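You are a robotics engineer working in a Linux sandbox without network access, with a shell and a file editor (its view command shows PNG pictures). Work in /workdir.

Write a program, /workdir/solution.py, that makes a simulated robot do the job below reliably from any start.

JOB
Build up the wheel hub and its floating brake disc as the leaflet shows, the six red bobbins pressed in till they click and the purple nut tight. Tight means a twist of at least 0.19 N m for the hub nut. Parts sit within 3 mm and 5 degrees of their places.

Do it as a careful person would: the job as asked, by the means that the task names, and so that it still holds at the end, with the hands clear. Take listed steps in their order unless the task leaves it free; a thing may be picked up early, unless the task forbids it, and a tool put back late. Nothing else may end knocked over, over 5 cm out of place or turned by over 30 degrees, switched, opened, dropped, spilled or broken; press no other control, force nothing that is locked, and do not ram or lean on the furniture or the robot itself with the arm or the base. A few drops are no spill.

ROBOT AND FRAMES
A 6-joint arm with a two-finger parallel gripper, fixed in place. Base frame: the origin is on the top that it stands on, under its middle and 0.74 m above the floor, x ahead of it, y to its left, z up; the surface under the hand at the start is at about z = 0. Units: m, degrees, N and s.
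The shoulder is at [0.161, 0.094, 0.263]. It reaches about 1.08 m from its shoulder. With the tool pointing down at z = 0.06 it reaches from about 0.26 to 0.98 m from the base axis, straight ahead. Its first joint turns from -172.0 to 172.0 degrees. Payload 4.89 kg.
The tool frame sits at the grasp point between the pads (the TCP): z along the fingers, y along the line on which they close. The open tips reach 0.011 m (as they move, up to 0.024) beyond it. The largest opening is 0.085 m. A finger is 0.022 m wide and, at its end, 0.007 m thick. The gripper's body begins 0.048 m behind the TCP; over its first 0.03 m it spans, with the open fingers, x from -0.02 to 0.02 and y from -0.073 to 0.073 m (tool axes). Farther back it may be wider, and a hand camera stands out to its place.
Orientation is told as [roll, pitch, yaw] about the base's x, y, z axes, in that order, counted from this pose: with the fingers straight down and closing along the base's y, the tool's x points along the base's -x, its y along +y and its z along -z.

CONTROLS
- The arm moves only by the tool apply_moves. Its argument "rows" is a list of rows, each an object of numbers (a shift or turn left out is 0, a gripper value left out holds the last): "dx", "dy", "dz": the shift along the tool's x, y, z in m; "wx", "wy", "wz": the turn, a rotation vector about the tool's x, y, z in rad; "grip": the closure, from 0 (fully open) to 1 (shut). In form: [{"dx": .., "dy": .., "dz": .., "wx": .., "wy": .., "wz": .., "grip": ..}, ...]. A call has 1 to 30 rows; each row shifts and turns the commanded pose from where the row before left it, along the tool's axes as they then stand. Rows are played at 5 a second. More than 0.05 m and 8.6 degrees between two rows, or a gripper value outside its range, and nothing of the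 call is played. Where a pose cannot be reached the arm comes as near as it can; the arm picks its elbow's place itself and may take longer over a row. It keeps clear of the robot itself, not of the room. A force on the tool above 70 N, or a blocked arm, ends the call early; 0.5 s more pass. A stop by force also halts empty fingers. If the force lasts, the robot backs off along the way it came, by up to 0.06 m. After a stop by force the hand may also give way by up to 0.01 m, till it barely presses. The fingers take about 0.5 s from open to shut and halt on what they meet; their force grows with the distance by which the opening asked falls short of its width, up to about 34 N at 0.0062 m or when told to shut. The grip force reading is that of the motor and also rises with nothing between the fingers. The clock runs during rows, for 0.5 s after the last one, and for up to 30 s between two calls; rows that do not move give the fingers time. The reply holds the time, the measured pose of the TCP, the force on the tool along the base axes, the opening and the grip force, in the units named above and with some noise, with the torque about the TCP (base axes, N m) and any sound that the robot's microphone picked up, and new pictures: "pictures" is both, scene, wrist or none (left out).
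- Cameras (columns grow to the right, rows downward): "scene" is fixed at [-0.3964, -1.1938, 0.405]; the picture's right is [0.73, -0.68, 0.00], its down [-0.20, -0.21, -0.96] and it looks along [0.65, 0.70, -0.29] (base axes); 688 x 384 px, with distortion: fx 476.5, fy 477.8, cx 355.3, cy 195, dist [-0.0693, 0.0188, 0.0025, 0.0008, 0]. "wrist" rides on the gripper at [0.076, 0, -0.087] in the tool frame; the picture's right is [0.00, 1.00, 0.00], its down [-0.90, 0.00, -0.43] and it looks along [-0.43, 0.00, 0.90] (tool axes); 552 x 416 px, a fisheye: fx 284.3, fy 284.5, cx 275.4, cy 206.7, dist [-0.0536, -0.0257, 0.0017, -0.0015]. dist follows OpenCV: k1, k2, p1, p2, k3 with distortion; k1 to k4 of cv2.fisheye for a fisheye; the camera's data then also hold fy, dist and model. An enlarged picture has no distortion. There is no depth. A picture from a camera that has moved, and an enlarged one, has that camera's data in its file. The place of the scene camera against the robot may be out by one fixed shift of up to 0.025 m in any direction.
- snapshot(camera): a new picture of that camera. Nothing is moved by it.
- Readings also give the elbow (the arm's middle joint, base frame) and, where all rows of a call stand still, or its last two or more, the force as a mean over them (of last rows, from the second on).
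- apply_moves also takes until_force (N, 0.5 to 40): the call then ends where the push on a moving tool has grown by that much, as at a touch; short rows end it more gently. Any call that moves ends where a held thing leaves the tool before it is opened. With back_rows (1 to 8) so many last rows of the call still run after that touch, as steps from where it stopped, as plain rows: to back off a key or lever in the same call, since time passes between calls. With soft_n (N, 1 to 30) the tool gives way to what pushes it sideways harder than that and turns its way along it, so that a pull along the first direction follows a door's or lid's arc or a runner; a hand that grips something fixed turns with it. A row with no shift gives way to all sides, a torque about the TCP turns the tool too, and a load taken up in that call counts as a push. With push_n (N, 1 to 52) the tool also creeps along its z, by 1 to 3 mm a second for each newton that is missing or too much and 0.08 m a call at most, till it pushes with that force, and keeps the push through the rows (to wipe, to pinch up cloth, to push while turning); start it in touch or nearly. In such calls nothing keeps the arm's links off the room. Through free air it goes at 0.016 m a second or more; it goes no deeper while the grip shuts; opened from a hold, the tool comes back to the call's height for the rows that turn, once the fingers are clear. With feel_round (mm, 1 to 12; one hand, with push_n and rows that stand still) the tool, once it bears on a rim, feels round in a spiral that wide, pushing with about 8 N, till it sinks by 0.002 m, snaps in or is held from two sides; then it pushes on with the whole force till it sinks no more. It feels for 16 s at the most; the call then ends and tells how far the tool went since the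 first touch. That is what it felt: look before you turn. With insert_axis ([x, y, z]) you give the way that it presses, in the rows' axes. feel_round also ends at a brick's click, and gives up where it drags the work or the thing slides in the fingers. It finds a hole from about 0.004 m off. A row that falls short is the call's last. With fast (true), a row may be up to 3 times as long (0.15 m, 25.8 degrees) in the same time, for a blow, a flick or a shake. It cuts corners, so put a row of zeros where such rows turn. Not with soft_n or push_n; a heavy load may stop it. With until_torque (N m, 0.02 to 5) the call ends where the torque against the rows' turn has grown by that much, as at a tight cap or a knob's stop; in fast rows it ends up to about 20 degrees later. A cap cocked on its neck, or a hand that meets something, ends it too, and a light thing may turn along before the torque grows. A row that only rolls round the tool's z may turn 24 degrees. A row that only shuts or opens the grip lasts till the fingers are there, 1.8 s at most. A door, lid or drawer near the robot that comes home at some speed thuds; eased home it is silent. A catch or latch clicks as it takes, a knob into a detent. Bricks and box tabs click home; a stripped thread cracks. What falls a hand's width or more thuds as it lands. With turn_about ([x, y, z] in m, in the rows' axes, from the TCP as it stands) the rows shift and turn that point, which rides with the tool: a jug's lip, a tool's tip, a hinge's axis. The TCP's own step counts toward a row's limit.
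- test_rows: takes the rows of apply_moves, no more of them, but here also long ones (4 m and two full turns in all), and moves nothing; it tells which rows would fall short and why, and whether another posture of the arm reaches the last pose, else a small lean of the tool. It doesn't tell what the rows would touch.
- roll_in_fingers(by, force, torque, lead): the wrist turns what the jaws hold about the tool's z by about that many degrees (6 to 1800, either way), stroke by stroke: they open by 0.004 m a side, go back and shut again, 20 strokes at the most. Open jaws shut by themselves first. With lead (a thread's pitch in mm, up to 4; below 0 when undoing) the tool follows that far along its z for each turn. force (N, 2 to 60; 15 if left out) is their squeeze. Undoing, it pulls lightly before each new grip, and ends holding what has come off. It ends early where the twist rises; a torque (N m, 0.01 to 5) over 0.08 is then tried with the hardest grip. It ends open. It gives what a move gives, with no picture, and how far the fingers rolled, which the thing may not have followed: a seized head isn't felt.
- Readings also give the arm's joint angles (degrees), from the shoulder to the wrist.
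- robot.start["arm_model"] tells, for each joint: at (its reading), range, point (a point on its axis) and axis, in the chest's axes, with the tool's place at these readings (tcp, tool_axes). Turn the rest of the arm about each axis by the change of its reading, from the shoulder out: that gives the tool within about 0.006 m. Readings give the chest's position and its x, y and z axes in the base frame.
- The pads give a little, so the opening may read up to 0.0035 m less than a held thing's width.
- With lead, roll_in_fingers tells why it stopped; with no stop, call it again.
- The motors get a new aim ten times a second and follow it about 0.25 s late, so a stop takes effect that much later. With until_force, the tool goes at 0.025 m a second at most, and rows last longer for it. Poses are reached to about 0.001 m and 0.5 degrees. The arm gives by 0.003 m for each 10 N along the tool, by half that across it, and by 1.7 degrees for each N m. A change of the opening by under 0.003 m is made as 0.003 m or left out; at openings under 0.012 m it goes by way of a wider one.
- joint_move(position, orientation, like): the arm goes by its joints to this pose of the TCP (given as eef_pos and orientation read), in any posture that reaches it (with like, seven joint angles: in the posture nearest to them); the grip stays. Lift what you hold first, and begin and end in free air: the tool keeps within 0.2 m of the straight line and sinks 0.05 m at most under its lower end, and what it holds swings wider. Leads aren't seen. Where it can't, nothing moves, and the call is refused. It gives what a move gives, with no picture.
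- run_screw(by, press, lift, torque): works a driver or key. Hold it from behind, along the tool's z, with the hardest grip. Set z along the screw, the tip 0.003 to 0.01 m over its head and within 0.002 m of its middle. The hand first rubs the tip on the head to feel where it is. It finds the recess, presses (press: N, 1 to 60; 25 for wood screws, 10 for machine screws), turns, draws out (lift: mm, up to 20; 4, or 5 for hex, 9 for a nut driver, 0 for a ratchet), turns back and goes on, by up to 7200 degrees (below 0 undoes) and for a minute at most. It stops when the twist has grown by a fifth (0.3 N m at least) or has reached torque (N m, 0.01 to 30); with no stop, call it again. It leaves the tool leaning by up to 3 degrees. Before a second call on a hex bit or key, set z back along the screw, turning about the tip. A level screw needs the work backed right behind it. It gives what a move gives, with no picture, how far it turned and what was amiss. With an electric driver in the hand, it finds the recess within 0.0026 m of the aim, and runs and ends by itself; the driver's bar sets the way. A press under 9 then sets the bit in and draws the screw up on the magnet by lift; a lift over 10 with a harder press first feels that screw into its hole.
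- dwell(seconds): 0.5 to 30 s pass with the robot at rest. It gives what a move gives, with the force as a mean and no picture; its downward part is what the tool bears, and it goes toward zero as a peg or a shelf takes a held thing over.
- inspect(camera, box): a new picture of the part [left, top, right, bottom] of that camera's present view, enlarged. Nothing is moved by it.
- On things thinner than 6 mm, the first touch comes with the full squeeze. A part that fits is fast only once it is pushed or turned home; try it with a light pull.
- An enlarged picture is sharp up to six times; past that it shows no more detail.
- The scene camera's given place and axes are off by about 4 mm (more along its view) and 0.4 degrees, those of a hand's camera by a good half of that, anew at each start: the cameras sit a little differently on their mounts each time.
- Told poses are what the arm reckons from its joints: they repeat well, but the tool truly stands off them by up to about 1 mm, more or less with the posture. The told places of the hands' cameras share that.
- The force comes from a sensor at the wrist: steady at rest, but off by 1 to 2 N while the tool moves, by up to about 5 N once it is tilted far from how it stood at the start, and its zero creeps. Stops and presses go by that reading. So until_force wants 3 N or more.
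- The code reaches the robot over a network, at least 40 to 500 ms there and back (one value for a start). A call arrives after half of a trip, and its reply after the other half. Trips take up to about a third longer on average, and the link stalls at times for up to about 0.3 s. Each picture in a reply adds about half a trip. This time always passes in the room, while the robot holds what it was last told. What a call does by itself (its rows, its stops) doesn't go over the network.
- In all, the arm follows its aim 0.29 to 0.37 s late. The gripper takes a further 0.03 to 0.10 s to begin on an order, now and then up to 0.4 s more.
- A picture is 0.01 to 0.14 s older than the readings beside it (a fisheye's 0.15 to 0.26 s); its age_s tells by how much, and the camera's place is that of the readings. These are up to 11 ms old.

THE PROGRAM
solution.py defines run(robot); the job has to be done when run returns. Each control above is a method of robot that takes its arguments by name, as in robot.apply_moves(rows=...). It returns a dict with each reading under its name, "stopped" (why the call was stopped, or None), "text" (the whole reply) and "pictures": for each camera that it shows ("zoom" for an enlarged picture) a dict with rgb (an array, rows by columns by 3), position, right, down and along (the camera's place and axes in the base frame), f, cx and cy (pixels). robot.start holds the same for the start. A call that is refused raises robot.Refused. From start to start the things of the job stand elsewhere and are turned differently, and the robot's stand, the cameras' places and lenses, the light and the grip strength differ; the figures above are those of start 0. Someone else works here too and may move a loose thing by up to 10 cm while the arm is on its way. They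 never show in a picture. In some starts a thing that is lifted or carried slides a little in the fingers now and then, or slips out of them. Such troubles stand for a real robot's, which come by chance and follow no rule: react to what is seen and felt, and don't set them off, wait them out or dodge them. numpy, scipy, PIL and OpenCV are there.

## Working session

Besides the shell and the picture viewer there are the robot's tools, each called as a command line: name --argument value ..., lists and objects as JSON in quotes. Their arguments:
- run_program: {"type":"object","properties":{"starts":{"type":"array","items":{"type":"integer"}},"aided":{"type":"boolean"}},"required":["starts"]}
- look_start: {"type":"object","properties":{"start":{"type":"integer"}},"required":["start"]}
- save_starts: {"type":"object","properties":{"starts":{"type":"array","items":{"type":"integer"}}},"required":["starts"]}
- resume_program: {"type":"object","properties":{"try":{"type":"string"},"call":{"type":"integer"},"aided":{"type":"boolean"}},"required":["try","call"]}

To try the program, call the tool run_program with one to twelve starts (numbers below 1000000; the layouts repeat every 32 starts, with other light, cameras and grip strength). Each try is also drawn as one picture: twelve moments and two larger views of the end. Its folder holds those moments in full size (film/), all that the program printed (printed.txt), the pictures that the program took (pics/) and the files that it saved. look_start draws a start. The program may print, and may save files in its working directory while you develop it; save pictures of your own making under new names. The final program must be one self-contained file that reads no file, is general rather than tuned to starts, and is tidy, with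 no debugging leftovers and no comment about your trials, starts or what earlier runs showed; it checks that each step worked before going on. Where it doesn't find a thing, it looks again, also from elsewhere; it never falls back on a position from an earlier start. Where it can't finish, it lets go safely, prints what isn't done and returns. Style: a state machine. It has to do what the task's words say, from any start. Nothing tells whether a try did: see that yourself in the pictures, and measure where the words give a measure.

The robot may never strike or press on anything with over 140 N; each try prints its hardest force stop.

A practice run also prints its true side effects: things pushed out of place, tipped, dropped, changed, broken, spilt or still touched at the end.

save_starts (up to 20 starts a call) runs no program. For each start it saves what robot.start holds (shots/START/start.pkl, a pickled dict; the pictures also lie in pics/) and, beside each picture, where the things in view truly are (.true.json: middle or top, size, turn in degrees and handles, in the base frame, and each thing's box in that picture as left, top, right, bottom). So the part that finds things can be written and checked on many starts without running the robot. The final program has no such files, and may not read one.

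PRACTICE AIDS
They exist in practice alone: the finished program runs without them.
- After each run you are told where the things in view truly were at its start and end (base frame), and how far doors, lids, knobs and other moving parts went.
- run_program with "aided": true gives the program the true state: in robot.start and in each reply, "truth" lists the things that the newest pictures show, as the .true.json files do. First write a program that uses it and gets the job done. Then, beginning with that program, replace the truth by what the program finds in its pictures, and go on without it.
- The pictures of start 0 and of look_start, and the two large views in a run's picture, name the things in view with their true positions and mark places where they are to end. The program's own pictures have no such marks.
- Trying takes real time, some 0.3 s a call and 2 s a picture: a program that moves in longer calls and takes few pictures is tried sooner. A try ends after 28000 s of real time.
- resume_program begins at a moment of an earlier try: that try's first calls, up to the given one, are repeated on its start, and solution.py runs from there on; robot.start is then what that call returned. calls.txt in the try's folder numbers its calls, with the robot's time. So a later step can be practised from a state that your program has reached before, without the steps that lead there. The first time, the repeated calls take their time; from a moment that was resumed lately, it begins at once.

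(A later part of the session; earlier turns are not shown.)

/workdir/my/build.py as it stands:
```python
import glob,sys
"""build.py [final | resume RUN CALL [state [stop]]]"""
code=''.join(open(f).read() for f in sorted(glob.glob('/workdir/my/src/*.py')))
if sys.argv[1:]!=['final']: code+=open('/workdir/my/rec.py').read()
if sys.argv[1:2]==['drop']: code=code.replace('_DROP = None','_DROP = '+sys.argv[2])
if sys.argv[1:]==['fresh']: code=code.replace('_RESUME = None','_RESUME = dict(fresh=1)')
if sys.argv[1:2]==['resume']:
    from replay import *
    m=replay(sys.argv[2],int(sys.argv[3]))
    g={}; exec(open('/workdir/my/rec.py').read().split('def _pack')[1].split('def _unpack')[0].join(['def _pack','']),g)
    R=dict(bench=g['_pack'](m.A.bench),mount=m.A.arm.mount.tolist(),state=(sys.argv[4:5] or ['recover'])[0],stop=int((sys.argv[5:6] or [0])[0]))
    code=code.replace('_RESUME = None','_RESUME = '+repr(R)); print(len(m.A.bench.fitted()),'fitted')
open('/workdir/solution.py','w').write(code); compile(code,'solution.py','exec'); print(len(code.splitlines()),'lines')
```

View /workdir/runs/063_start381/film.png

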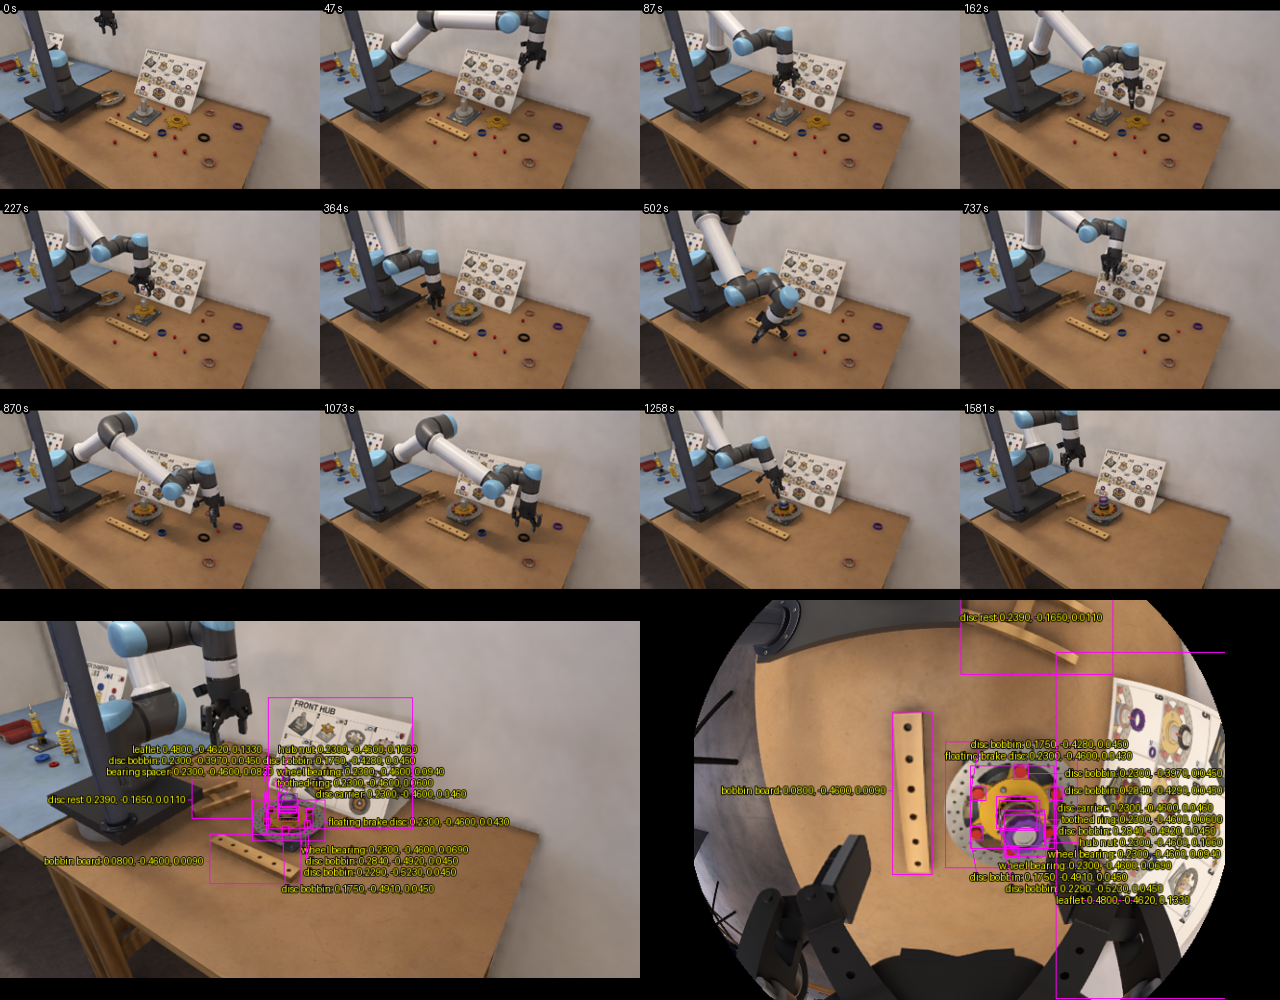

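```bash
cd /workdir; python3 my/build.py final; python3 my/lint.py; cp solution.py my/final_d.py; cat my/src/a_geometry.py my/src/b_shapes.py my/src/c_robot.py
```

```text
2149 lines
2149 lines; >100:214 >110:81 >120:0 >130:0
"""Builds up a front wheel hub with a floating brake disc, in the order that its leaflet gives.

The program is a state machine (class Assembly). It rests on three layers: finding things in
pictures, planning round what has been found, and guarded motion. Units are m, N and degrees.
"""
import heapq
import itertools
import math
from collections import Counter
from dataclasses import dataclass, field
from functools import cached_property, lru_cache

import cv2
import numpy as np
from scipy.optimize import least_squares
from scipy.spatial.transform import Rotation

# ---------------------------------------------------------------------------------------------
# Poses
# ---------------------------------------------------------------------------------------------

MM = 0.001
X, Y, Z = np.eye(3)
FINGERS_DOWN = np.diag([-1.0, 1.0, -1.0])


def unit(v):
    return v / np.maximum(np.linalg.norm(v, axis=-1, keepdims=True), 1e-12)


def turn(axis, degrees):
    return cv2.Rodrigues(np.asarray(axis, float) * np.radians(degrees))[0]


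def heading(v):
    return np.degrees(np.arctan2(v[1], v[0]))


def bearing_to(degrees):
    """The level unit vector with this heading."""
    return np.array([np.cos(np.radians(degrees)), np.sin(np.radians(degrees)), 0.0])


def wrap(degrees, period=360.0):
    return (degrees + period / 2) % period - period / 2


def angle_between(a, b):
    return np.degrees(np.arccos(np.clip(unit(a) @ unit(b), -1, 1)))


def swing(a, b):
    """The shortest rotation that takes direction a to direction b."""
    axis = np.cross(a, b)
    return turn(unit(axis) if np.linalg.norm(axis) > 1e-9 else X, angle_between(a, b))


def level_distance(a, b):
    return float(np.hypot(a[0] - b[0], a[1] - b[1]))


def tool_axes(yaw, lean=0.0):
    """Fingers down, turned by yaw and leaning about their closing line (camera up if lean > 0)."""
    return turn(Z, yaw) @ turn(Y, lean) @ FINGERS_DOWN


class Pose:
    """A place p and axes R. a @ b chains two poses; pose(points) carries points out of the frame."""

    def __init__(self, p=(0, 0, 0), R=np.eye(3)):
        self.p, self.R = np.array(p, float), R

    def __matmul__(self, other):
        return Pose(self(other.p), self.R @ other.R)

    def __call__(self, points):
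        return np.asarray(points) @ self.R.T + self.p

    def inverse(self):
        return Pose(-self.p @ self.R, self.R.T)

    def shifted(self, step):
        return Pose(self.p + step, self.R)

    def spun(self, degrees):
        return Pose(self.p, self.R @ turn(Z, degrees))

    def rotation_to(self, other):
        return Rotation.from_matrix(self.R.T @ other.R).as_rotvec()

    def angle_to(self, other):
        return np.degrees(np.linalg.norm(self.rotation_to(other)))

    def distance_to(self, other):
        return float(np.linalg.norm(other.p - self.p))

    def toward(self, other, share):
        return Pose(self.p + share * (other.p - self.p), self.R @ cv2.Rodrigues(share * self.rotation_to(other))[0])

    @property
    def axis(self):
        return self.R[:, 2]

    @property
    def tilt(self):
        return angle_between(self.axis, Z)

    @property
    def yaw(self):
        return heading(self.R[:, 1]) - 90


def flat_pose(p, yaw=0.0):
    return Pose(p, turn(Z, yaw))


# ---------------------------------------------------------------------------------------------
# Shapes: solids to keep clear of, and outlines to fit to pictures (sizes given in mm)
# ---------------------------------------------------------------------------------------------


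class Solid:
    """A box, or a tube round the z axis, in the frame of its pose."""

    def __init__(self, low, high, bore=None, pose=Pose()):
        self.low, self.high, self.bore, self.pose = low, high, bore, pose
        self.middle, self.half = (low + high) / 2, (high - low) / 2
        self.centre = pose(self.middle)
        self.reach = np.linalg.norm(self.half if bore is None else self.half[1:])

    def at(self, pose):
        return Solid(self.low, self.high, self.bore, pose @ self.pose)

    def distance(self, points):
        """How far points lie outside of it; negative inside."""
        q = (points - self.centre) @ self.pose.R
        if self.bore is None:
            d = np.abs(q) - self.half
        else:
            r = np.hypot(q[..., 0], q[..., 1])
            radial = np.maximum(r - self.half[0], self.bore - r) if self.bore else r - self.half[0]
            d = np.stack([radial, np.abs(q[..., 2]) - self.half[2]], -1)
        return np.sqrt((np.maximum(d, 0) ** 2).sum(-1)) + np.minimum(d.max(-1), 0)

    def skin(self, step):
        """Points on its surface, about step apart."""
        def spread(a, b):
            return np.linspace(a, b, max(2, int(np.ceil((b - a) / step)) + 1))

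        if self.bore is None:
            grid = np.array(list(itertools.product(*map(spread, self.low, self.high))))
            return self.pose(grid[(np.isclose(grid, self.low) | np.isclose(grid, self.high)).any(1)])
        rings = []
        for r, z in itertools.product(spread(self.bore, self.half[0]), spread(self.low[2], self.high[2])):
            if r in (self.bore, self.half[0]) or z in (self.low[2], self.high[2]):
                a = spread(0, 2 * np.pi * r)[:-1] / max(r, 1e-9)
                rings.append(np.c_[r * np.cos(a), r * np.sin(a), 0 * a + z] + self.middle * [1, 1, 0])
        return self.pose(np.vstack(rings))


def box(x, y, z, pose=Pose()):
    low, high = np.array([x, y, z], float).T * MM
    return Solid(low, high, pose=pose)


def tube(bore, radius, z, centre=(0, 0)):
    x, y = centre[:2]
    low, high = np.array([[x - radius, y - radius, z[0]], [x + radius, y + radius, z[1]]]) * MM
    return Solid(low, high, bore * MM)


def spokes(x, y, z):
    return [box(x, y, z, flat_pose(0 * Z, a)) for a in range(0, 360, 60)]


def placed(solids, pose):
    return [solid.at(pose) for solid in solids]


def distance_to_any(solids, points, enough=0.03):
    """How far each point lies from the nearest solid, up to a distance that is enough."""
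    low, high = points.reshape(-1, 3).min(0), points.reshape(-1, 3).max(0)
    middle, reach = (low + high) / 2, math.dist(low, high) / 2 + enough
    gaps = np.full(points.shape[:-1], enough)
    for solid in solids:
        if math.dist(solid.centre, middle) < solid.reach + reach and solid.distance(middle) < reach:
            gaps = np.minimum(gaps, solid.distance(points))
    return gaps


# An outline is an array with one row per edge point: its place, then the edge's direction there.

def circle(radius, z, centre=(0, 0), count=40, arc=(0, 360)):
    a = np.radians(np.linspace(*arc, count, endpoint=False))
    points = np.c_[centre[0] + radius * np.cos(a), centre[1] + radius * np.sin(a), 0 * a + z]
    return np.c_[points * MM, -np.sin(a), np.cos(a), 0 * a]


def polyline(corners, count):
    corners = np.array(corners, float) * MM
    share = (np.arange(count)[:, None] + 1) / (count + 1)
    return np.vstack([np.c_[a + share * (b - a), np.tile(unit(b - a), (count, 1))]
                      for a, b in zip(corners, corners[1:])])


def rectangle(x, y, z, count):
    return polyline([(x[i], y[j], z) for i, j in ((0, 0), (1, 0), (1, 1), (0, 1), (0, 0))], count)


def repeated(outline, times):
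    return np.vstack([moved_outline(outline, flat_pose(0 * Z, 360 * k / times)) for k in range(times)])


def moved_outline(outline, pose):
    return np.hstack([pose(outline[:, :3]), outline[:, 3:] @ pose.R.T])


def teeth(count, root, tip, z):
    corners = [(-0.14, tip), (0.14, tip), (0.36, root), (0.64, root), (0.86, tip)]
    return repeated(polyline([bearing_to(a * 360 / count) * r + Z * z for a, r in corners], 1), count)


@dataclass(eq=False)
class Shape:
    """A kind of thing, with its origin in the middle of its underside."""
    name: str
    solids: list
    round_edges: np.ndarray = None      # edges that look the same however the thing is turned
    other_edges: np.ndarray = None
    period: float = 0                   # the turn that takes it into itself; 0 if it is round
    width: float = 0                    # across the place where the fingers take it
    tip_level: float = 0                # how far down the fingertips go there
    travel: float = 0                   # how far it has to be driven on from where it comes to rest

    @cached_property
    def outline(self):
        return np.vstack([e for e in (self.round_edges, self.other_edges) if e is not None])

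    @cached_property
    def radius(self):
        return max(np.abs([*s.low[:2], *s.high[:2]]).max() for s in self.solids)

    @cached_property
    def height(self):
        return max(s.high[2] for s in self.solids)

    @cached_property
    def skin(self):
        return np.vstack([s.skin(min(self.radius / 3, 9 * MM)) for s in self.solids])


def ring_shape(name, bore, radius, height, rims, other_edges=None, period=0, travel=0):
    edges = np.vstack([circle(r, z) for r, z in rims])
    return Shape(name, [tube(bore, radius, (0, height))], edges, other_edges, period,
                 width=2 * radius * MM, tip_level=0.3 * height * MM, travel=travel * MM)


HOLE_CIRCLE = 63 * MM
CARRIER = Shape(
    "carrier", [tube(17.8, 27, (0, 19)), tube(26, 51.5, (0, 9))] + spokes((50, 72.5), (-10.5, 10.5), (0, 5)),
    np.vstack([circle(26.2, 19), circle(18.5, 19), circle(51, 9, count=60)]),
    np.vstack([repeated(circle(5.2, 5, (63, 0), 14), 6), repeated(circle(4.5, 9, (0, 39), 20), 3)]),
    period=120, width=54 * MM, tip_level=11 * MM)
DISC = Shape(
    "brake disc", [tube(74, 100, (0, 4))] + spokes((52, 75), (-10, 10), (0, 4)),
    circle(100, 4, count=90),
    repeated(np.vstack([circle(5.15, 4, (63, 0), 12), circle(74, 4, count=6, arc=(15, 51)),
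                        polyline([(73, -12.3, 4), (52, -7, 4), (52, 7, 4), (73, 12.3, 4)], 3)]), 6),
    period=60, width=26 * MM, tip_level=-11.5 * MM)
BOBBIN_RIMS = [np.vstack([circle(8.5, 9.9), circle(8.5, 18.85), circle(7.55, 20)]),     # of its head
               np.vstack([circle(4.8, 1.35), circle(3.6, 0), circle(4.8, 10)])]         # of its stem
BOBBIN = Shape(
    "bobbin", [tube(0, 8.5, (10, 18.9)), tube(0, 7.5, (18, 20)), tube(0, 4.8, (1.3, 10)), tube(0, 3.6, (0, 2))],
    np.vstack([BOBBIN_RIMS[0], BOBBIN_RIMS[1][:40]]),
    width=17 * MM, tip_level=12.3 * MM, travel=1.4 * MM)
BOBBIN_HEAD = np.array([0, 0, 15 * MM])
TOOTHED_RING = ring_shape("toothed ring", 17.8, 29, 9, [(17.8, 9), (17.8, 0.3)], teeth(20, 26, 29, 9), period=18)
BEARING = ring_shape("bearing", 17.8, 27.5, 10,
                     [(17.9, 8.8), (20.4, 9.1), (25.1, 8.9), (27.5, 9), (17.8, 0.6), (27.5, 0.5)])
SPACER = ring_shape("spacer", 17.8, 22, 15, [(17.8, 14.3), (22, 14.3), (17.8, 1), (22, 1)])
NUT = ring_shape("nut", 16.55, 25, 12, [(16.55, 12), (16.55, 0.3)], teeth(12, 23.5, 25, 12), period=30, travel=6.5)

HOLE = Shape("hole", [], circle(5.15, 0))

# The hub jig's x axis points away from its label, toward the leaflet.
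SPINDLE_TOP = 110.5 * MM
STUDS = Shape("studs", [tube(0, 4, (36, 48.5), 39 * bearing_to(a)) for a in (0, 120, 240)], None,
              repeated(circle(2.5, 48.5, (39, 0), 10), 3), period=120)
HUB = Shape(
    "hub jig",
    [tube(0, 17.5, (36, 110.5)), tube(0, 48, (0, 36)), tube(0, 53, (0, 16)), box((-75, 70), (-70, 70), (0, 8))]
    + [tube(0, 7, (8, 15), corner) for corner in itertools.product((-62, 58), (-58, 58))],
    np.vstack([circle(48, 36, count=70), circle(11, 110.5)]),
    np.vstack([rectangle((-75, 70), (-70, 70), 8, 20), rectangle((-72.5, -59.5), (-30, 30), 8.2, 8)]))
WALL = box((360, 500), (-1200, 1200), (0, 1500))
BOARD = Shape("bobbin board", [box((-20, 20), (-135, 135), (0, 18))], None, rectangle((-20, 20), (-135, 135), 18, 20))
BOARD_PLACE, LEAFLET_PLACE = Pose(-0.15 * X), Pose(0.14 * X)       # roughly, in the hub jig's frame
DISC_REST = Shape("disc rest", [box((-53, -37), (-95, 95), (0, 22)), box((37, 53), (-95, 95), (0, 22)),
                                box((-37, 37), (-10, 10), (0, 14))], None,
                  repeated(rectangle((37, 53), (-95, 95), 22, 24), 2), period=180)
# The leaflet's origin is the middle of its lower edge.
LEAFLET = Shape(
    "leaflet",
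    [box((0, 45), (-210, 210), (0, 306), Pose(R=turn(Y, 30))), box((60, 195), (-210, 210), (0, 110)),
     box((120, 170), (-210, 210), (0, 230))], None,
    polyline([(153, -210, 265), (0, -210, 0), (0, 210, 0), (153, 210, 265), (153, -210, 265)], 30))


# ---------------------------------------------------------------------------------------------
# The robot's own body
# ---------------------------------------------------------------------------------------------

BASE_AXIS = np.array([0.060, 0.0, 0.263])
UPPER_ARM, FOREARM, WRIST_LINK, TOOL_LENGTH = 0.425, 0.392, 0.100, 0.242
UPPER_ARM_OFFSET, WRIST_OFFSET = 0.138, 0.134
ELBOW_RADIUS = 0.088
POST = np.array([-0.082, -0.173, 0.0])
STAND = [box((-130, 152), (-217, 130), (55, 97)), tube(0, 105, (0, 60)), tube(0, 85, (90, 350), BASE_AXIS / MM),
         tube(0, 42, (90, 1200), POST / MM)]
SHOULDER = tube(0, 75, (0, 232))
CAMERA_PLACE, CAMERA_SLANT = np.array([0.076, 0.0, -0.087]), 25.5
WIDE_OPEN = 0.085
PAD_HALF_WIDTH = 11 * MM


def closure(opening):
    """The gripper value that gives this opening."""
    return float(np.interp(opening / MM, [0, 8.3, 17, 25, 30, 42, 54, 64, 72, 85],
                           [1, 0.9, 0.8, 0.7, 0.65, 0.5, 0.36, 0.25, 0.15, 0]))


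def tip_reach(opening):
    """How far the fingertips reach beyond the TCP at this opening."""
    return np.interp(opening / MM, [0, 25, 44, 54, 65, 75, 85], [24, 23.8, 22, 20.3, 18, 15, 11]) * MM


@lru_cache(None)
def hand_solids(opening_mm):
    """The fingertips and the rest of the hand, in the tool's frame."""
    w, t = opening_mm / 2, tip_reach(opening_mm * MM) / MM
    tip = [box((-11, 11), (w, w + 7), (t - 37.5, t)), box((-7.5, 7.5), (w + 7, w + 13.5), (t - 40, t - 6.5))]
    links = [box((-19.5, 19.5), (w + 5, w + 16), (t - 56, t - 38)), box((-14, 14), (w + 16, w + 32), (t - 56, t - 38)),
             box((-19.5, 19.5), (min(w + 5, 30), w / 2 + 48), (-66, t - 56)), box((-14, 14), (30, 70), (-92, -66))]
    other_side = flat_pose(0 * Z, 180)
    body = [box((-20, 20), (-36, 36), (-80, -48)), tube(0, 38, (-200, -80)), box((-53, -31), (-17, 17), (-118, -82)),
            box((60, 96), (-17, 17), (-116, -80)), box((30, 70), (-15, 15), (-135, -105))]
    return tip + placed(tip, other_side), links + placed(links, other_side) + body


@lru_cache(None)
def hand_skin(opening_mm):
    """Points on the fingertips, points on the rest of the hand, and the extra room that those get."""
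    tips, rest = hand_solids(opening_mm)
    fine, coarse = np.vstack([s.skin(5.5 * MM) for s in tips]), np.vstack([s.skin(16 * MM) for s in rest])
    return fine, coarse, np.where(coarse[:, 2] > -0.07, 1 * MM, 5 * MM)


@dataclass
class Posture:
    """What a tool pose asks of the arm."""
    strain: float           # 0 where the arm is at ease, 1 and more where it cannot go
    yaw: float              # the tool's yaw, counted on through the last joint's range
    balls: np.ndarray       # the forearm and the wrist, as rows of x, y, z and radius
    elbow: np.ndarray       # the two ends of its housing, which could touch the wall
    shoulder: Solid         # its housing, which the hand could touch


def posture(tool):
    """Closed-form inverse kinematics with the elbow up."""
    wrist = tool.p - TOOL_LENGTH * tool.axis
    out = level_distance(wrist, BASE_AXIS)
    if out < WRIST_OFFSET + 0.02:
        return Posture(9, 0, np.array([[*wrist, 0.062]]), BASE_AXIS[None], SHOULDER)
    swivel = heading(wrist - BASE_AXIS) - np.degrees(np.arcsin(WRIST_OFFSET / out))
    ahead, side = bearing_to(swivel), bearing_to(swivel + 90)
    back = unit(np.cross(side, tool.axis))
    knuckle = wrist + WRIST_LINK * back - WRIST_OFFSET * side
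    x, z = (knuckle - BASE_AXIS) @ ahead, knuckle[2] - BASE_AXIS[2]
    cosine = (x * x + z * z - UPPER_ARM ** 2 - FOREARM ** 2) / (2 * UPPER_ARM * FOREARM)
    bend = np.arccos(np.clip(cosine, -1, 1))
    shoulder = np.arctan2(x, z) - np.arctan2(FOREARM * np.sin(bend), UPPER_ARM + FOREARM * np.cos(bend))
    pitch = wrap(np.degrees(shoulder + bend + np.arctan2(-back[2], -back @ ahead)) - 100) + 100
    roll = np.degrees(np.arctan2(-back @ tool.R[:, 1], back @ tool.R[:, 0]))
    elbow = BASE_AXIS + UPPER_ARM * (np.sin(shoulder) * ahead + np.cos(shoulder) * Z)
    forearm, upper_arm = np.linspace(elbow, knuckle, 9), np.linspace(elbow, BASE_AXIS, 6) + UPPER_ARM_OFFSET * side
    from_post = min(np.hypot(*(link - POST)[:, :2].T).min() - least for link, least in
                    ((forearm, 0.085), (np.linspace(elbow, upper_arm[0], 5), 0.102), (upper_arm, 0.117)))
    strain = max(0, (cosine - 0.8) / 0.17, (np.degrees(bend) - 142) / 15.5, (abs(roll) - 145) / 25,
                 (abs(swivel) - 145) / 20, (abs(pitch - 103) - 140) / 20,
                 (abs(angle_between(side, tool.axis) - 90) - 45) / 25, 1 - from_post / 0.035)
    balls = np.vstack([np.c_[forearm[3:], np.full(6, 0.05)],
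                       np.c_[np.linspace(knuckle, wrist + WRIST_LINK * back, 3), np.full(3, 0.062)],
                       [[*wrist, 0.062], [*(wrist + 0.05 * tool.axis), 0.05]]])
    housing = SHOULDER.at(Pose(BASE_AXIS, np.array([Z, ahead, side]).T))
    yaw = swivel - roll + wrap(tool.yaw - swivel + roll)
    return Posture(strain, yaw, balls, np.array([elbow, elbow + 0.17 * side]), housing)


def glide(start, end, shares):
    """Poses on the way between two tool poses, turning the way that the last joint allows."""
    spin = posture(end).yaw - posture(start).yaw
    unspun = Pose(end.p, turn(Z, -spin) @ end.R)
    poses = [start.toward(unspun, share) for share in shares]
    return [Pose(pose.p, turn(Z, spin * share) @ pose.R) for pose, share in zip(poses, shares)]


def steps_between(start, end, shift, degrees):
    """How many steps of at most this shift and turn lead from one tool pose to another."""
    angle = abs(posture(end).yaw - posture(start).yaw) + angle_between(start.axis, end.axis)
    return max(1, math.ceil(max(start.distance_to(end) / shift, angle / degrees)))


def traced(path, shift, degrees):
    """The poses along a path of tool poses, in steps of at most this shift and turn."""
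    poses = [path[0]]
    for start, end in zip(path, path[1:]):
        poses += glide(start, end, np.linspace(0, 1, 1 + steps_between(start, end, shift, degrees))[1:])
    return poses
```

```bash
cd /workdir; sed -n 1,150p my/src/d_vision.py; cat my/src/e_find.py
```

```text
# ---------------------------------------------------------------------------------------------
# Pictures
# ---------------------------------------------------------------------------------------------


def sample(image, uv):
    """Interpolated values of an image at an array of pixel places."""
    flat = uv.reshape(-1, 2).astype(np.float32)
    grid = np.resize(flat, (-(-len(flat) // 1024), 1024, 2))
    values = cv2.remap(image, grid, None, cv2.INTER_LINEAR, borderMode=cv2.BORDER_REPLICATE)
    return values.reshape(-1, *image.shape[2:])[:len(flat)].reshape(uv.shape[:-1] + image.shape[2:])


def in_sight(eye, points, solids):
    steps = np.geomspace(1.2 * MM, 0.16, 26)[:, None, None]
    return distance_to_any(solids, points + steps * unit(eye - points), 1 * MM).min(0) > -0.25 * MM


class View:
    """A picture with its camera. mount, a shift and a turn in the tool's axes, corrects the hand's camera."""

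    def __init__(self, picture, tool=None, opening=WIDE_OPEN, mount=None):
        self.rgb, self.mount, self.tool, self.opening = picture["rgb"], mount, tool, opening
        self.told = Pose(picture["position"], np.array([picture["right"], picture["down"], picture["along"]]).T)
        self.focal = np.array([picture["f"], picture.get("fy", picture["f"])])
        self.centre = np.array([picture["cx"], picture["cy"]])
        self.model, self.dist = picture.get("model"), picture.get("dist")

    @property
    def camera(self):
        if self.tool is None:
            return self.told
        shift, spin = self.mount.reshape(2, 3) @ self.tool.R.T
        return Pose(self.told.p + shift, cv2.Rodrigues(spin)[0] @ self.told.R)

    def project(self, points):
        q = self.camera.inverse()(points)
        xy = q[..., :2] / np.maximum(q[..., 2:], 1e-3)
        r2 = (xy ** 2).sum(-1, keepdims=True)
        if self.model == "fisheye":
            r = np.sqrt(r2) + 1e-12
            a = np.arctan(r)
            xy = xy * a / r * np.polyval([*self.dist[::-1], 1], np.minimum(a, 1.2) ** 2)
        elif self.model:
            xy = xy * np.polyval([self.dist[1], self.dist[0], 1], np.minimum(r2, 1))
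        return xy * self.focal + self.centre

    def rays(self, uv):
        xy = ((np.atleast_2d(uv) - self.centre) / self.focal)[None]
        if self.model:
            undistort = cv2.fisheye.undistortPoints if self.model == "fisheye" else cv2.undistortPoints
            xy = undistort(xy, np.eye(3), np.array(self.dist, float)).reshape(1, -1, 2)
        return unit(np.c_[xy[0], np.ones(xy.shape[1])]) @ self.camera.R.T

    def on_level(self, uv, z):
        """Where the rays through these pixels meet the level z."""
        eye, rays = self.camera.p, self.rays(uv)
        return eye + rays * (z - eye[2]) / np.minimum(rays[:, 2:], -1e-3)

    def pixels_per_metre(self, point):
        return self.focal[0] / np.linalg.norm(point - self.camera.p)

    def cover(self, solids, grow=0):
        """The mask of the pixels that these solids take up."""
        mask = np.zeros(self.rgb.shape[:2], np.uint8)
        to_camera = self.camera.inverse()
        for solid in solids:
            points = solid.skin(max(solid.reach / 3, 3 * MM))
            points = points[unit(to_camera(points))[:, 2] > 0.3]
            if len(points) > 2:
                hull = cv2.convexHull(np.clip(self.project(points), -4000, 4000).round().astype(np.int32))
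                cv2.fillConvexPoly(mask, hull, 1)
        return cv2.dilate(mask, np.ones((2 * grow + 1,) * 2, np.uint8)) > 0

    @cached_property
    def usable(self):
        """1 where the picture shows the room; 0 at its rim, on the hand and in the shade of the pads."""
        mask = np.zeros(self.rgb.shape[:2], bool)
        mask[3:-3, 3:-3] = True
        if self.model == "fisheye":
            v, u = np.indices(mask.shape)
            mask &= np.hypot(u - self.centre[0], v - self.centre[1]) < 0.97 * self.centre[0]
        if self.tool is not None:
            tips, rest = hand_solids(round(self.opening / MM))
            shade = hand_solids(round(max(self.opening / MM - 5, 0)))[0]
            ahead = [solid for solid in tips + shade + rest if solid.low[0] < 0.02]
            mask &= ~self.cover(placed(ahead, self.tool), grow=3)
        return mask.astype(np.float32)

    @cached_property
    def tones(self):
        """The picture with its dark tones lifted, for finding edges."""
        return cv2.GaussianBlur(16 * np.sqrt(self.rgb.astype(np.float32) + 4), (0, 0), 0.9)

    @cached_property
    def colours(self):
        """Per pixel the logs of red / green, of blue / green and of the brightness."""
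        log = np.log(cv2.GaussianBlur(self.rgb.astype(np.float32), (0, 0), 0.8) + 6)
        return np.dstack([log[..., 0] - log[..., 1], log[..., 2] - log[..., 1], log.mean(2)])

    @cached_property
    def hues(self):
        """The colours against that of the table top, which takes out the light and the colour cast."""
        pixels = self.colours[::3, ::3].reshape(-1, 3)
        table = np.array([0.26, -0.33, 4.7])
        for width in (0.2, 0.1, 0.07):
            alike = (np.linalg.norm(pixels[:, :2] - table[:2], axis=1) < width) & (pixels[:, 2] > 3.6)
            if alike.mean() > 0.03:
                table = np.median(pixels[alike], axis=0)
        return (self.colours - table).astype(np.float32)

    def sees(self, points, solids=()):
        """Which points lie in the picture with nothing in front of them."""
        seen = sample(self.usable, self.project(points)) > 0.99
        return seen & in_sight(self.camera.p, points, solids) if solids else seen

    def normals(self, outline):
        """The pixel places of an outline, and the directions across it in the picture."""
        uv = self.project(outline[:, :3])
        along = unit(self.project(outline[:, :3] + 1e-4 * outline[:, 3:]) - uv)
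        return uv, along[:, ::-1] * [1, -1]

    def edge_strength(self, uv, across, blur):
        """From 0 to 1, how clearly an edge runs through each place, square to the given direction."""
        soft = cv2.GaussianBlur(self.tones, (0, 0), blur)
        gx, gy = (sample(cv2.Sobel(soft, -1, *order) * (blur + 1) / 8, uv) for order in ((1, 0), (0, 1)))
        nx, ny = across[..., :1], across[..., 1:]
        step = np.linalg.norm(gx * nx + gy * ny, axis=-1) - np.linalg.norm(gy * nx - gx * ny, axis=-1)
        return np.tanh(step / 16)

    def nearest_edges(self, uv, across, window):
        """The offsets, in pixels, to the best edge within a window, and whether there is one."""
        steps = np.arange(-window - 1, window + 1.25, 0.5)
        profile = sample(self.tones, uv[:, None] + steps[:, None] * across[:, None])
        slope, steps = np.linalg.norm(profile[:, 2:] - profile[:, :-2], axis=2), steps[1:-1]
        before, here, after = slope[:, :-2], slope[:, 1:-1], slope[:, 2:]
        merit = here * (here >= before) * (here >= after) * np.exp(-0.5 * (steps[1:-1] / window) ** 2)
        best = np.arange(len(uv)), merit.argmax(1)
        a, b, c = before[best], here[best], after[best]
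        return steps[1:-1][best[1]] + 0.25 * (a - c) / np.minimum(a - 2 * b + c, -1e-6), merit[best] > 3.5


# ---------------------------------------------------------------------------------------------
# Fitting shapes to pictures
# ---------------------------------------------------------------------------------------------

ON_A_LEVEL = np.array([50 * MM, 50 * MM, 0, 0, 0, 30])      # how far x, y, z and three turns may be off
ANY_WAY = np.array([50 * MM, 50 * MM, 20 * MM, 15, 15, 30])
GOOD_FIT, SURE_FIT = 0.5, 0.62                              # shares of an outline that lie on edges
MOUNT_PLAY = np.array([2 * MM] * 3 + [np.radians(0.04)] * 3)
# ---------------------------------------------------------------------------------------------
# Finding things on the table
# ---------------------------------------------------------------------------------------------


def ramp(value, start, end):
    return np.clip((value - start) / (end - start), 0, 1)


def largest_patch(mask, least_width):
    solid = cv2.morphologyEx(mask.astype(np.uint8), cv2.MORPH_OPEN, np.ones((least_width, least_width)))
    count, labels, stats, _ = cv2.connectedComponentsWithStats(solid)
    return labels == 1 + np.argmax(stats[1:, cv2.CC_STAT_AREA]) if count > 1 else solid > 0


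# By kind: how well hues (red, blue, brightness) match it, the radii in mm between which it shows
# that colour, and the least score that counts as a find.
LOOKS = {
    HUB: (lambda r, b, v: ramp(r, -0.08, -0.18) * ramp(b, 0.1, 0.22), 0, 68, 0.45),
    DISC: (lambda r, b, v: ramp(r, -0.05, -0.14) * ramp(b, 0.08, 0.18) * ramp(v, -0.9, -0.6), 76, 98, 0.4),
    CARRIER: (lambda r, b, v: ramp(b, -0.2, -0.45) * ramp(r, 0.4, 0.25), 22, 50, 0.45),
    TOOTHED_RING: (lambda r, b, v: ramp(v, -0.3, -0.7) * ramp(r, 0.3, 0.15) * ramp(b, 0.45, 0.3), 18, 28, 0.45),
    BEARING: (lambda r, b, v: ramp(r + b, 0.08, 0.25) * ramp(b, 0.45, 0.3) * ramp(r, 0.65, 0.5), 19, 26, 0.25),
    SPACER: (lambda r, b, v: ramp(b + 0.6 * r, 0.15, 0.35) * ramp(r, 0.02, -0.08), 16, 23, 0.2),
    NUT: (lambda r, b, v: ramp(b, 0.25, 0.5) * ramp(r, -0.04, 0.05), 16, 25, 0.3),
    BOBBIN: (lambda r, b, v: ramp(r, 0.3, 0.6), 0, 7, 0.3),
}


def colour_match(view, shape):
    """From 0 to 1, how surely each pixel of a view has the colour of this kind. Mere shade is not taken for black."""
    red, blue, brightness = view.hues.transpose(2, 0, 1)
    return LOOKS[shape][0](red, blue, 0.55 * brightness) * view.usable


class TableMap:
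    """Views put together as seen from straight above, on a level a little over the table top."""
    STEP = 2 * MM

    def __init__(self, views, centre, z, hidden_by=(), half=0.76):
        steps = np.arange(-half, half, self.STEP)
        self.points = np.dstack([*np.meshgrid(centre[0] + steps, centre[1] + steps), np.full((len(steps),) * 2, z)])
        total, weights = 0, 1e-12
        for view in views:
            uv, to_eye = view.project(self.points), view.camera.p - self.points
            free = sample(view.usable * ~view.cover(hidden_by, grow=1), uv) > 0.99
            weight = free * (to_eye[..., 2] / np.linalg.norm(to_eye, axis=2) ** 3) ** 3
            total, weights = total + sample(view.hues, uv) * weight[..., None], weights + weight
        self.hues, self.seen = (total / weights[..., None]).astype(np.float32), weights > 0.05

    def table_edge(self):
        """The corners of the table top, as far as it shows."""
        bare = self.seen & (np.abs(self.hues) < [0.1, 0.1, 0.8]).all(2)
        return cv2.convexHull(self.points[largest_patch(bare, 13)][:, :2].astype(np.float32))

    def ring_mean(self, values, inner, outer):
        """The mean over a ring round each place, and the share of that ring that was seen."""
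        n = int(outer * MM / self.STEP) + 1
        r = np.hypot(*np.mgrid[-n:n + 1, -n:n + 1]) * self.STEP / MM
        ring = ((r >= inner) & (r <= outer)).astype(np.float32)
        seen = self.seen.astype(np.float32)
        share = cv2.filter2D(seen, -1, ring / ring.sum())
        return cv2.filter2D(values * seen, -1, ring / ring.sum()) / np.maximum(share, 0.3), share

    def find(self, shape, most, allowed=lambda place: True):
        """The places, best first, where something has the colour and size of this kind."""
        colour, inner, outer, least = LOOKS[shape]
        match = colour(*self.hues.transpose(2, 0, 1)).astype(np.float32)
        score, share = self.ring_mean(match, inner, outer)
        edge = shape.radius / MM * (1.4 if shape is HUB else 1) + 6
        score -= self.ring_mean(match, edge, edge + 8)[0]
        if inner:
            score -= 0.7 * self.ring_mean(match, 0, 0.6 * inner)[0]
        score[share < 0.3] = 0
        finds = []
        while len(finds) < most and score.max() > least:
            row, column = np.unravel_index(score.argmax(), score.shape)
            place = self.points[row, column] * [1, 1, 0]
            if allowed(place):
                finds.append(place)
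            cv2.circle(score, (int(column), int(row)), int(1.8 * shape.radius / self.STEP), 0, -1)
        return finds


def best_turn(views, shape, pose, turns, solids=(), blur=2 * MM):
    poses = [pose.spun(a) for a in turns]
    return poses[np.argmax(outline_scores(views, shape.other_edges, poses, blur, solids))]


def spot_carrier(view):
    """Roughly where the gold carrier lies, as the fixed camera shows it, or None."""
    gold = largest_patch((view.hues[..., 1] < -0.4) & (np.abs(view.hues[..., 0]) < 0.25), 1)
    return view.on_level(np.argwhere(gold).mean(0)[::-1], 0)[0] if gold.any() else None


def find_hub(view, near):
    """The rough pose of the hub jig, or None. It has to show whole, and clearly or with the board in front of it."""
    views, offsets = [view], sorted(itertools.product((0, -18 * MM, 18 * MM), repeat=2), key=np.linalg.norm)
    for place, (x, y) in itertools.product(TableMap(views, near, 15 * MM, STAND, half=0.45).find(HUB, 3), offsets):
        pose = search_shape(views, HUB, flat_pose(place + [x, y, 0]), 12 * MM)
        pose = best_turn(views, HUB, pose, np.arange(0, 360, 1.5), placed(HUB.solids[:2], pose), blur=1.2 * MM)
        pose, share = fit_shape(views, HUB, pose, ON_A_LEVEL, windows=(5, 3, 2))
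        if share > GOOD_FIT and view.sees(pose(HUB.outline[:, :3])).mean() > 0.95:
            board = search_shape(views, BOARD, pose @ BOARD_PLACE, 12 * MM, any_turn=False)
            if share > SURE_FIT or fit_shape(views, BOARD, board, ON_A_LEVEL / 10, windows=(5, 3))[1] > 0.7:
                return pose
    return None


def gauge_hub(views, hub, mount):
    """The hub jig's exact pose from close views, and how well it fits. Adjusts the views' common mount as well."""
    fits, play = [], ANY_WAY * [1, 1, 1, 0, 0, 1]
    for shift in [(0, 0, 0), *itertools.product((-3.5 * MM, 3.5 * MM), repeat=3)]:
        mount[:] = *shift, 0, 0, 0
        pose, share = fit_shape(views, HUB, hub, play, STAND, (5, 3, 1.5, 0.9, 0.6, 0.6), mount=mount)
        fits.append((pose, share, mount.copy()))
    pose, share, mount[:] = max(fits, key=lambda fit: fit[1])
    return pose, share


def find_furniture(views, shape, near, solids=()):
    """The pose of a large, straight-edged thing that stands near a place, and how well it fits."""
    tries = [search_shape(views, shape, near.spun(a), span, solids, any_turn=False)
             for a in (-6, 0, 6) for span in (0.05, 0.13)]
    fits = [fit_shape(views, shape, pose, ON_A_LEVEL, solids, windows=(9, 5, 3)) for pose in tries]
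    return max(fits, key=lambda fit: fit[1])


def find_disc_rest(views, disc):
    on_table = flat_pose(disc.p - 22 * MM * Z)
    pose = best_turn(views, DISC_REST, on_table, np.arange(0, 180, 2), placed(DISC.solids, disc))
    return fit_shape(views, DISC_REST, pose, ON_A_LEVEL, placed(DISC.solids, disc), windows=(6, 4, 2))


def search_upended(views, shape, near, heights):
    """A few guesses at the pose of a part that may be any way round: it has to fill the patch of its colour."""
    def score(poses, coarseness):
        points, total = np.array([pose(skin) for pose in poses]), 0
        for view, match, extent in zip(views, matches, extents):
            uv, size = view.project(points), shape.radius * view.pixels_per_metre(middle.p)
            total += sample(cv2.GaussianBlur(match, (0, 0), max(1.0, 0.1 * size * coarseness)), uv).mean(1)
            total -= 2 * np.abs((uv @ COMPASS[::6].T).max(1) - extent).mean(1) / size
        return total

    matches = [colour_match(view, shape) for view in views]
    patches = [largest_patch(match > 0.4, 5) for match in matches]
    if not all(patch.any() for patch in patches):
        return []
    extents = [(np.argwhere(patch)[:, ::-1] @ COMPASS[::6].T).max(0) for patch in patches]
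    skin = np.random.default_rng(0).permutation(shape.skin)[:250]
    middle = Pose([*near.p[:2], np.mean(heights) + shape.radius / 2])
    spread = np.array([0.05, 0.05, np.ptp(heights) / 2 + shape.radius / 2, 130, 130, 60])
    guesses = breed(score, middle, spread, (0.15, 0.1, 0.07, 0.05, 0.03, 0.02, 0.01), 3)
    guesses += [pose @ Pose(2 * skin[:, 2].mean() * Z, turn(X, 180)) for pose in guesses]
    return [pose for pose in guesses if shape is CARRIER or pose.tilt <= 90]


def recognise(views, shape, near, heights, solids):
    """The pose of a part, between two heights, from close views of where it is thought to be, and how well it fits."""
    def best(guesses, windows):
        play = ANY_WAY * [1, 1, 1, 1, 1, shape.period > 0]
        fits = [fit_shape(views, shape, guess, play, solids, windows, slack=VIEW_SLACK) for guess in guesses]
        fits = [(pose, share) for pose, share in fits
                if heights[0] - 2.5 * MM < pose(shape.skin)[:, 2].min() < heights[1] + 5 * MM]
        return max(fits, key=lambda fit: fit[1], default=(near, 0.0))

    def polished(guesses, span):
        near_edges = [search_shape(views, shape, guess, span, solids, axes=guess.R) for guess in guesses]
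        return best(near_edges, (2.5, 1.5, 0.9, 0.6))

    if shape is BOBBIN:
        return best(bobbin_guesses(views, near(13 * MM * Z)), (1.2, 0.7, 0.5))
    fit = polished([near], 12 * MM)
    if fit[1] < SURE_FIT:
        fit = max(fit, polished(search_leaning(views, shape, near, heights, solids), 3 * MM), key=lambda fit: fit[1])
    if fit[1] < SURE_FIT and shape is not DISC:
        upended = polished(search_upended(views, shape, near, heights), 4 * MM)
        fit = upended if upended[1] > SURE_FIT else fit
    return fit


def apart(place, parts, distance):
    return all(level_distance(place, part.pose.p) > distance for part in parts)


def find_loose_parts(views, bench, wanted):
    """Loose parts on the table or on the hub, and others that show the right colour but no clear outline.

    wanted tells how many of each kind to look for.
    """
    screens, stack = bench.screens, [solid for part in bench.fitted() for solid in part.solids]
    low, middle, high = (TableMap(views, bench.hub.p, bench.level + z * MM, screens) for z in (10, 26, 52))
    beneath = TableMap(views, bench.hub.p, bench.level + 10 * MM, screens + stack)
    if bench.edge is None:
        bench.edge = low.table_edge()
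    covered = max([HUB.solids[1].half[0]] + [part.shape.radius for part in bench.fitted()])
    solids, clear, doubtful = bench.solids(), [], []
    for shape, count in wanted.items():
        def on_table(place):
            return bench.from_edge(place) > 0 and bench.from_hub(place) > 0.05

        def on_hub(place):
            return bench.from_hub(place) < covered and apart(place, bench.fitted(shape), 0.012)

        def blank_looks(find):
            return sum(part.shape is shape and level_distance(part.middle, find[0]) < 0.02 for part in bench.blanks)

        table_map, lying_at = {DISC: (middle, 22 * MM), BOBBIN: (beneath, 0)}.get(shape, (low, 0))
        places = [(place, lying_at) for place in table_map.find(shape, count + 2, on_table)]
        places += [(place, 41 * MM) for place in high.find(shape, count, on_hub)]
        found = []
        for place, z in sorted(places, key=blank_looks):
            rough = flat_pose(place + (bench.level + z) * Z)
            pose, share = rough, 1
            if shape is not BOBBIN:
                pose = search_shape(views, shape, rough, 8 * MM, solids)
                pose, share = fit_shape(views, shape, pose, ON_A_LEVEL, solids, windows=(3, 2))
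            if len(found) < count and apart(pose.p, found, 1.7 * shape.radius) and share > 0.4:
                found.append(Part(shape, pose))
            else:
                doubtful.append(Part(shape, rough))
        clear += found
    return clear, doubtful


def find_strays(views, bench, shape, most=2):
    """Guesses at a part that lies in an odd way: the places over the table where the views agree on its colour."""
    steps = np.arange(-0.6, 0.6, 6 * MM)
    places = bench.hub(np.stack(np.meshgrid(steps, steps, np.arange(0.01, 0.12, 0.015)), -1).reshape(-1, 3))
    shown, seen = 0, 1
    for view in views:
        free, uv = view.usable * ~view.cover(bench.screens, grow=1), view.project(places)
        match, size = colour_match(view, shape) * free, shape.radius * view.pixels_per_metre(bench.hub.p)
        spots = cv2.GaussianBlur(match, (0, 0), 0.6 * size) - cv2.GaussianBlur(match, (0, 0), 1.5 * size)
        shown, seen = shown + sample(np.sqrt(spots.clip(0)) * free, uv), seen + sample(free, uv)
    score, strays = shown / seen, []
    for place in places[np.argsort(-score)[:(score > 0.15).sum()]]:
        if len(strays) < most and bench.from_edge(place) > 0.01 and apart(place, strays, 0.06):
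            strays.append(Part(shape, flat_pose(place - shape.height / 2 * Z)))
    return strays
```

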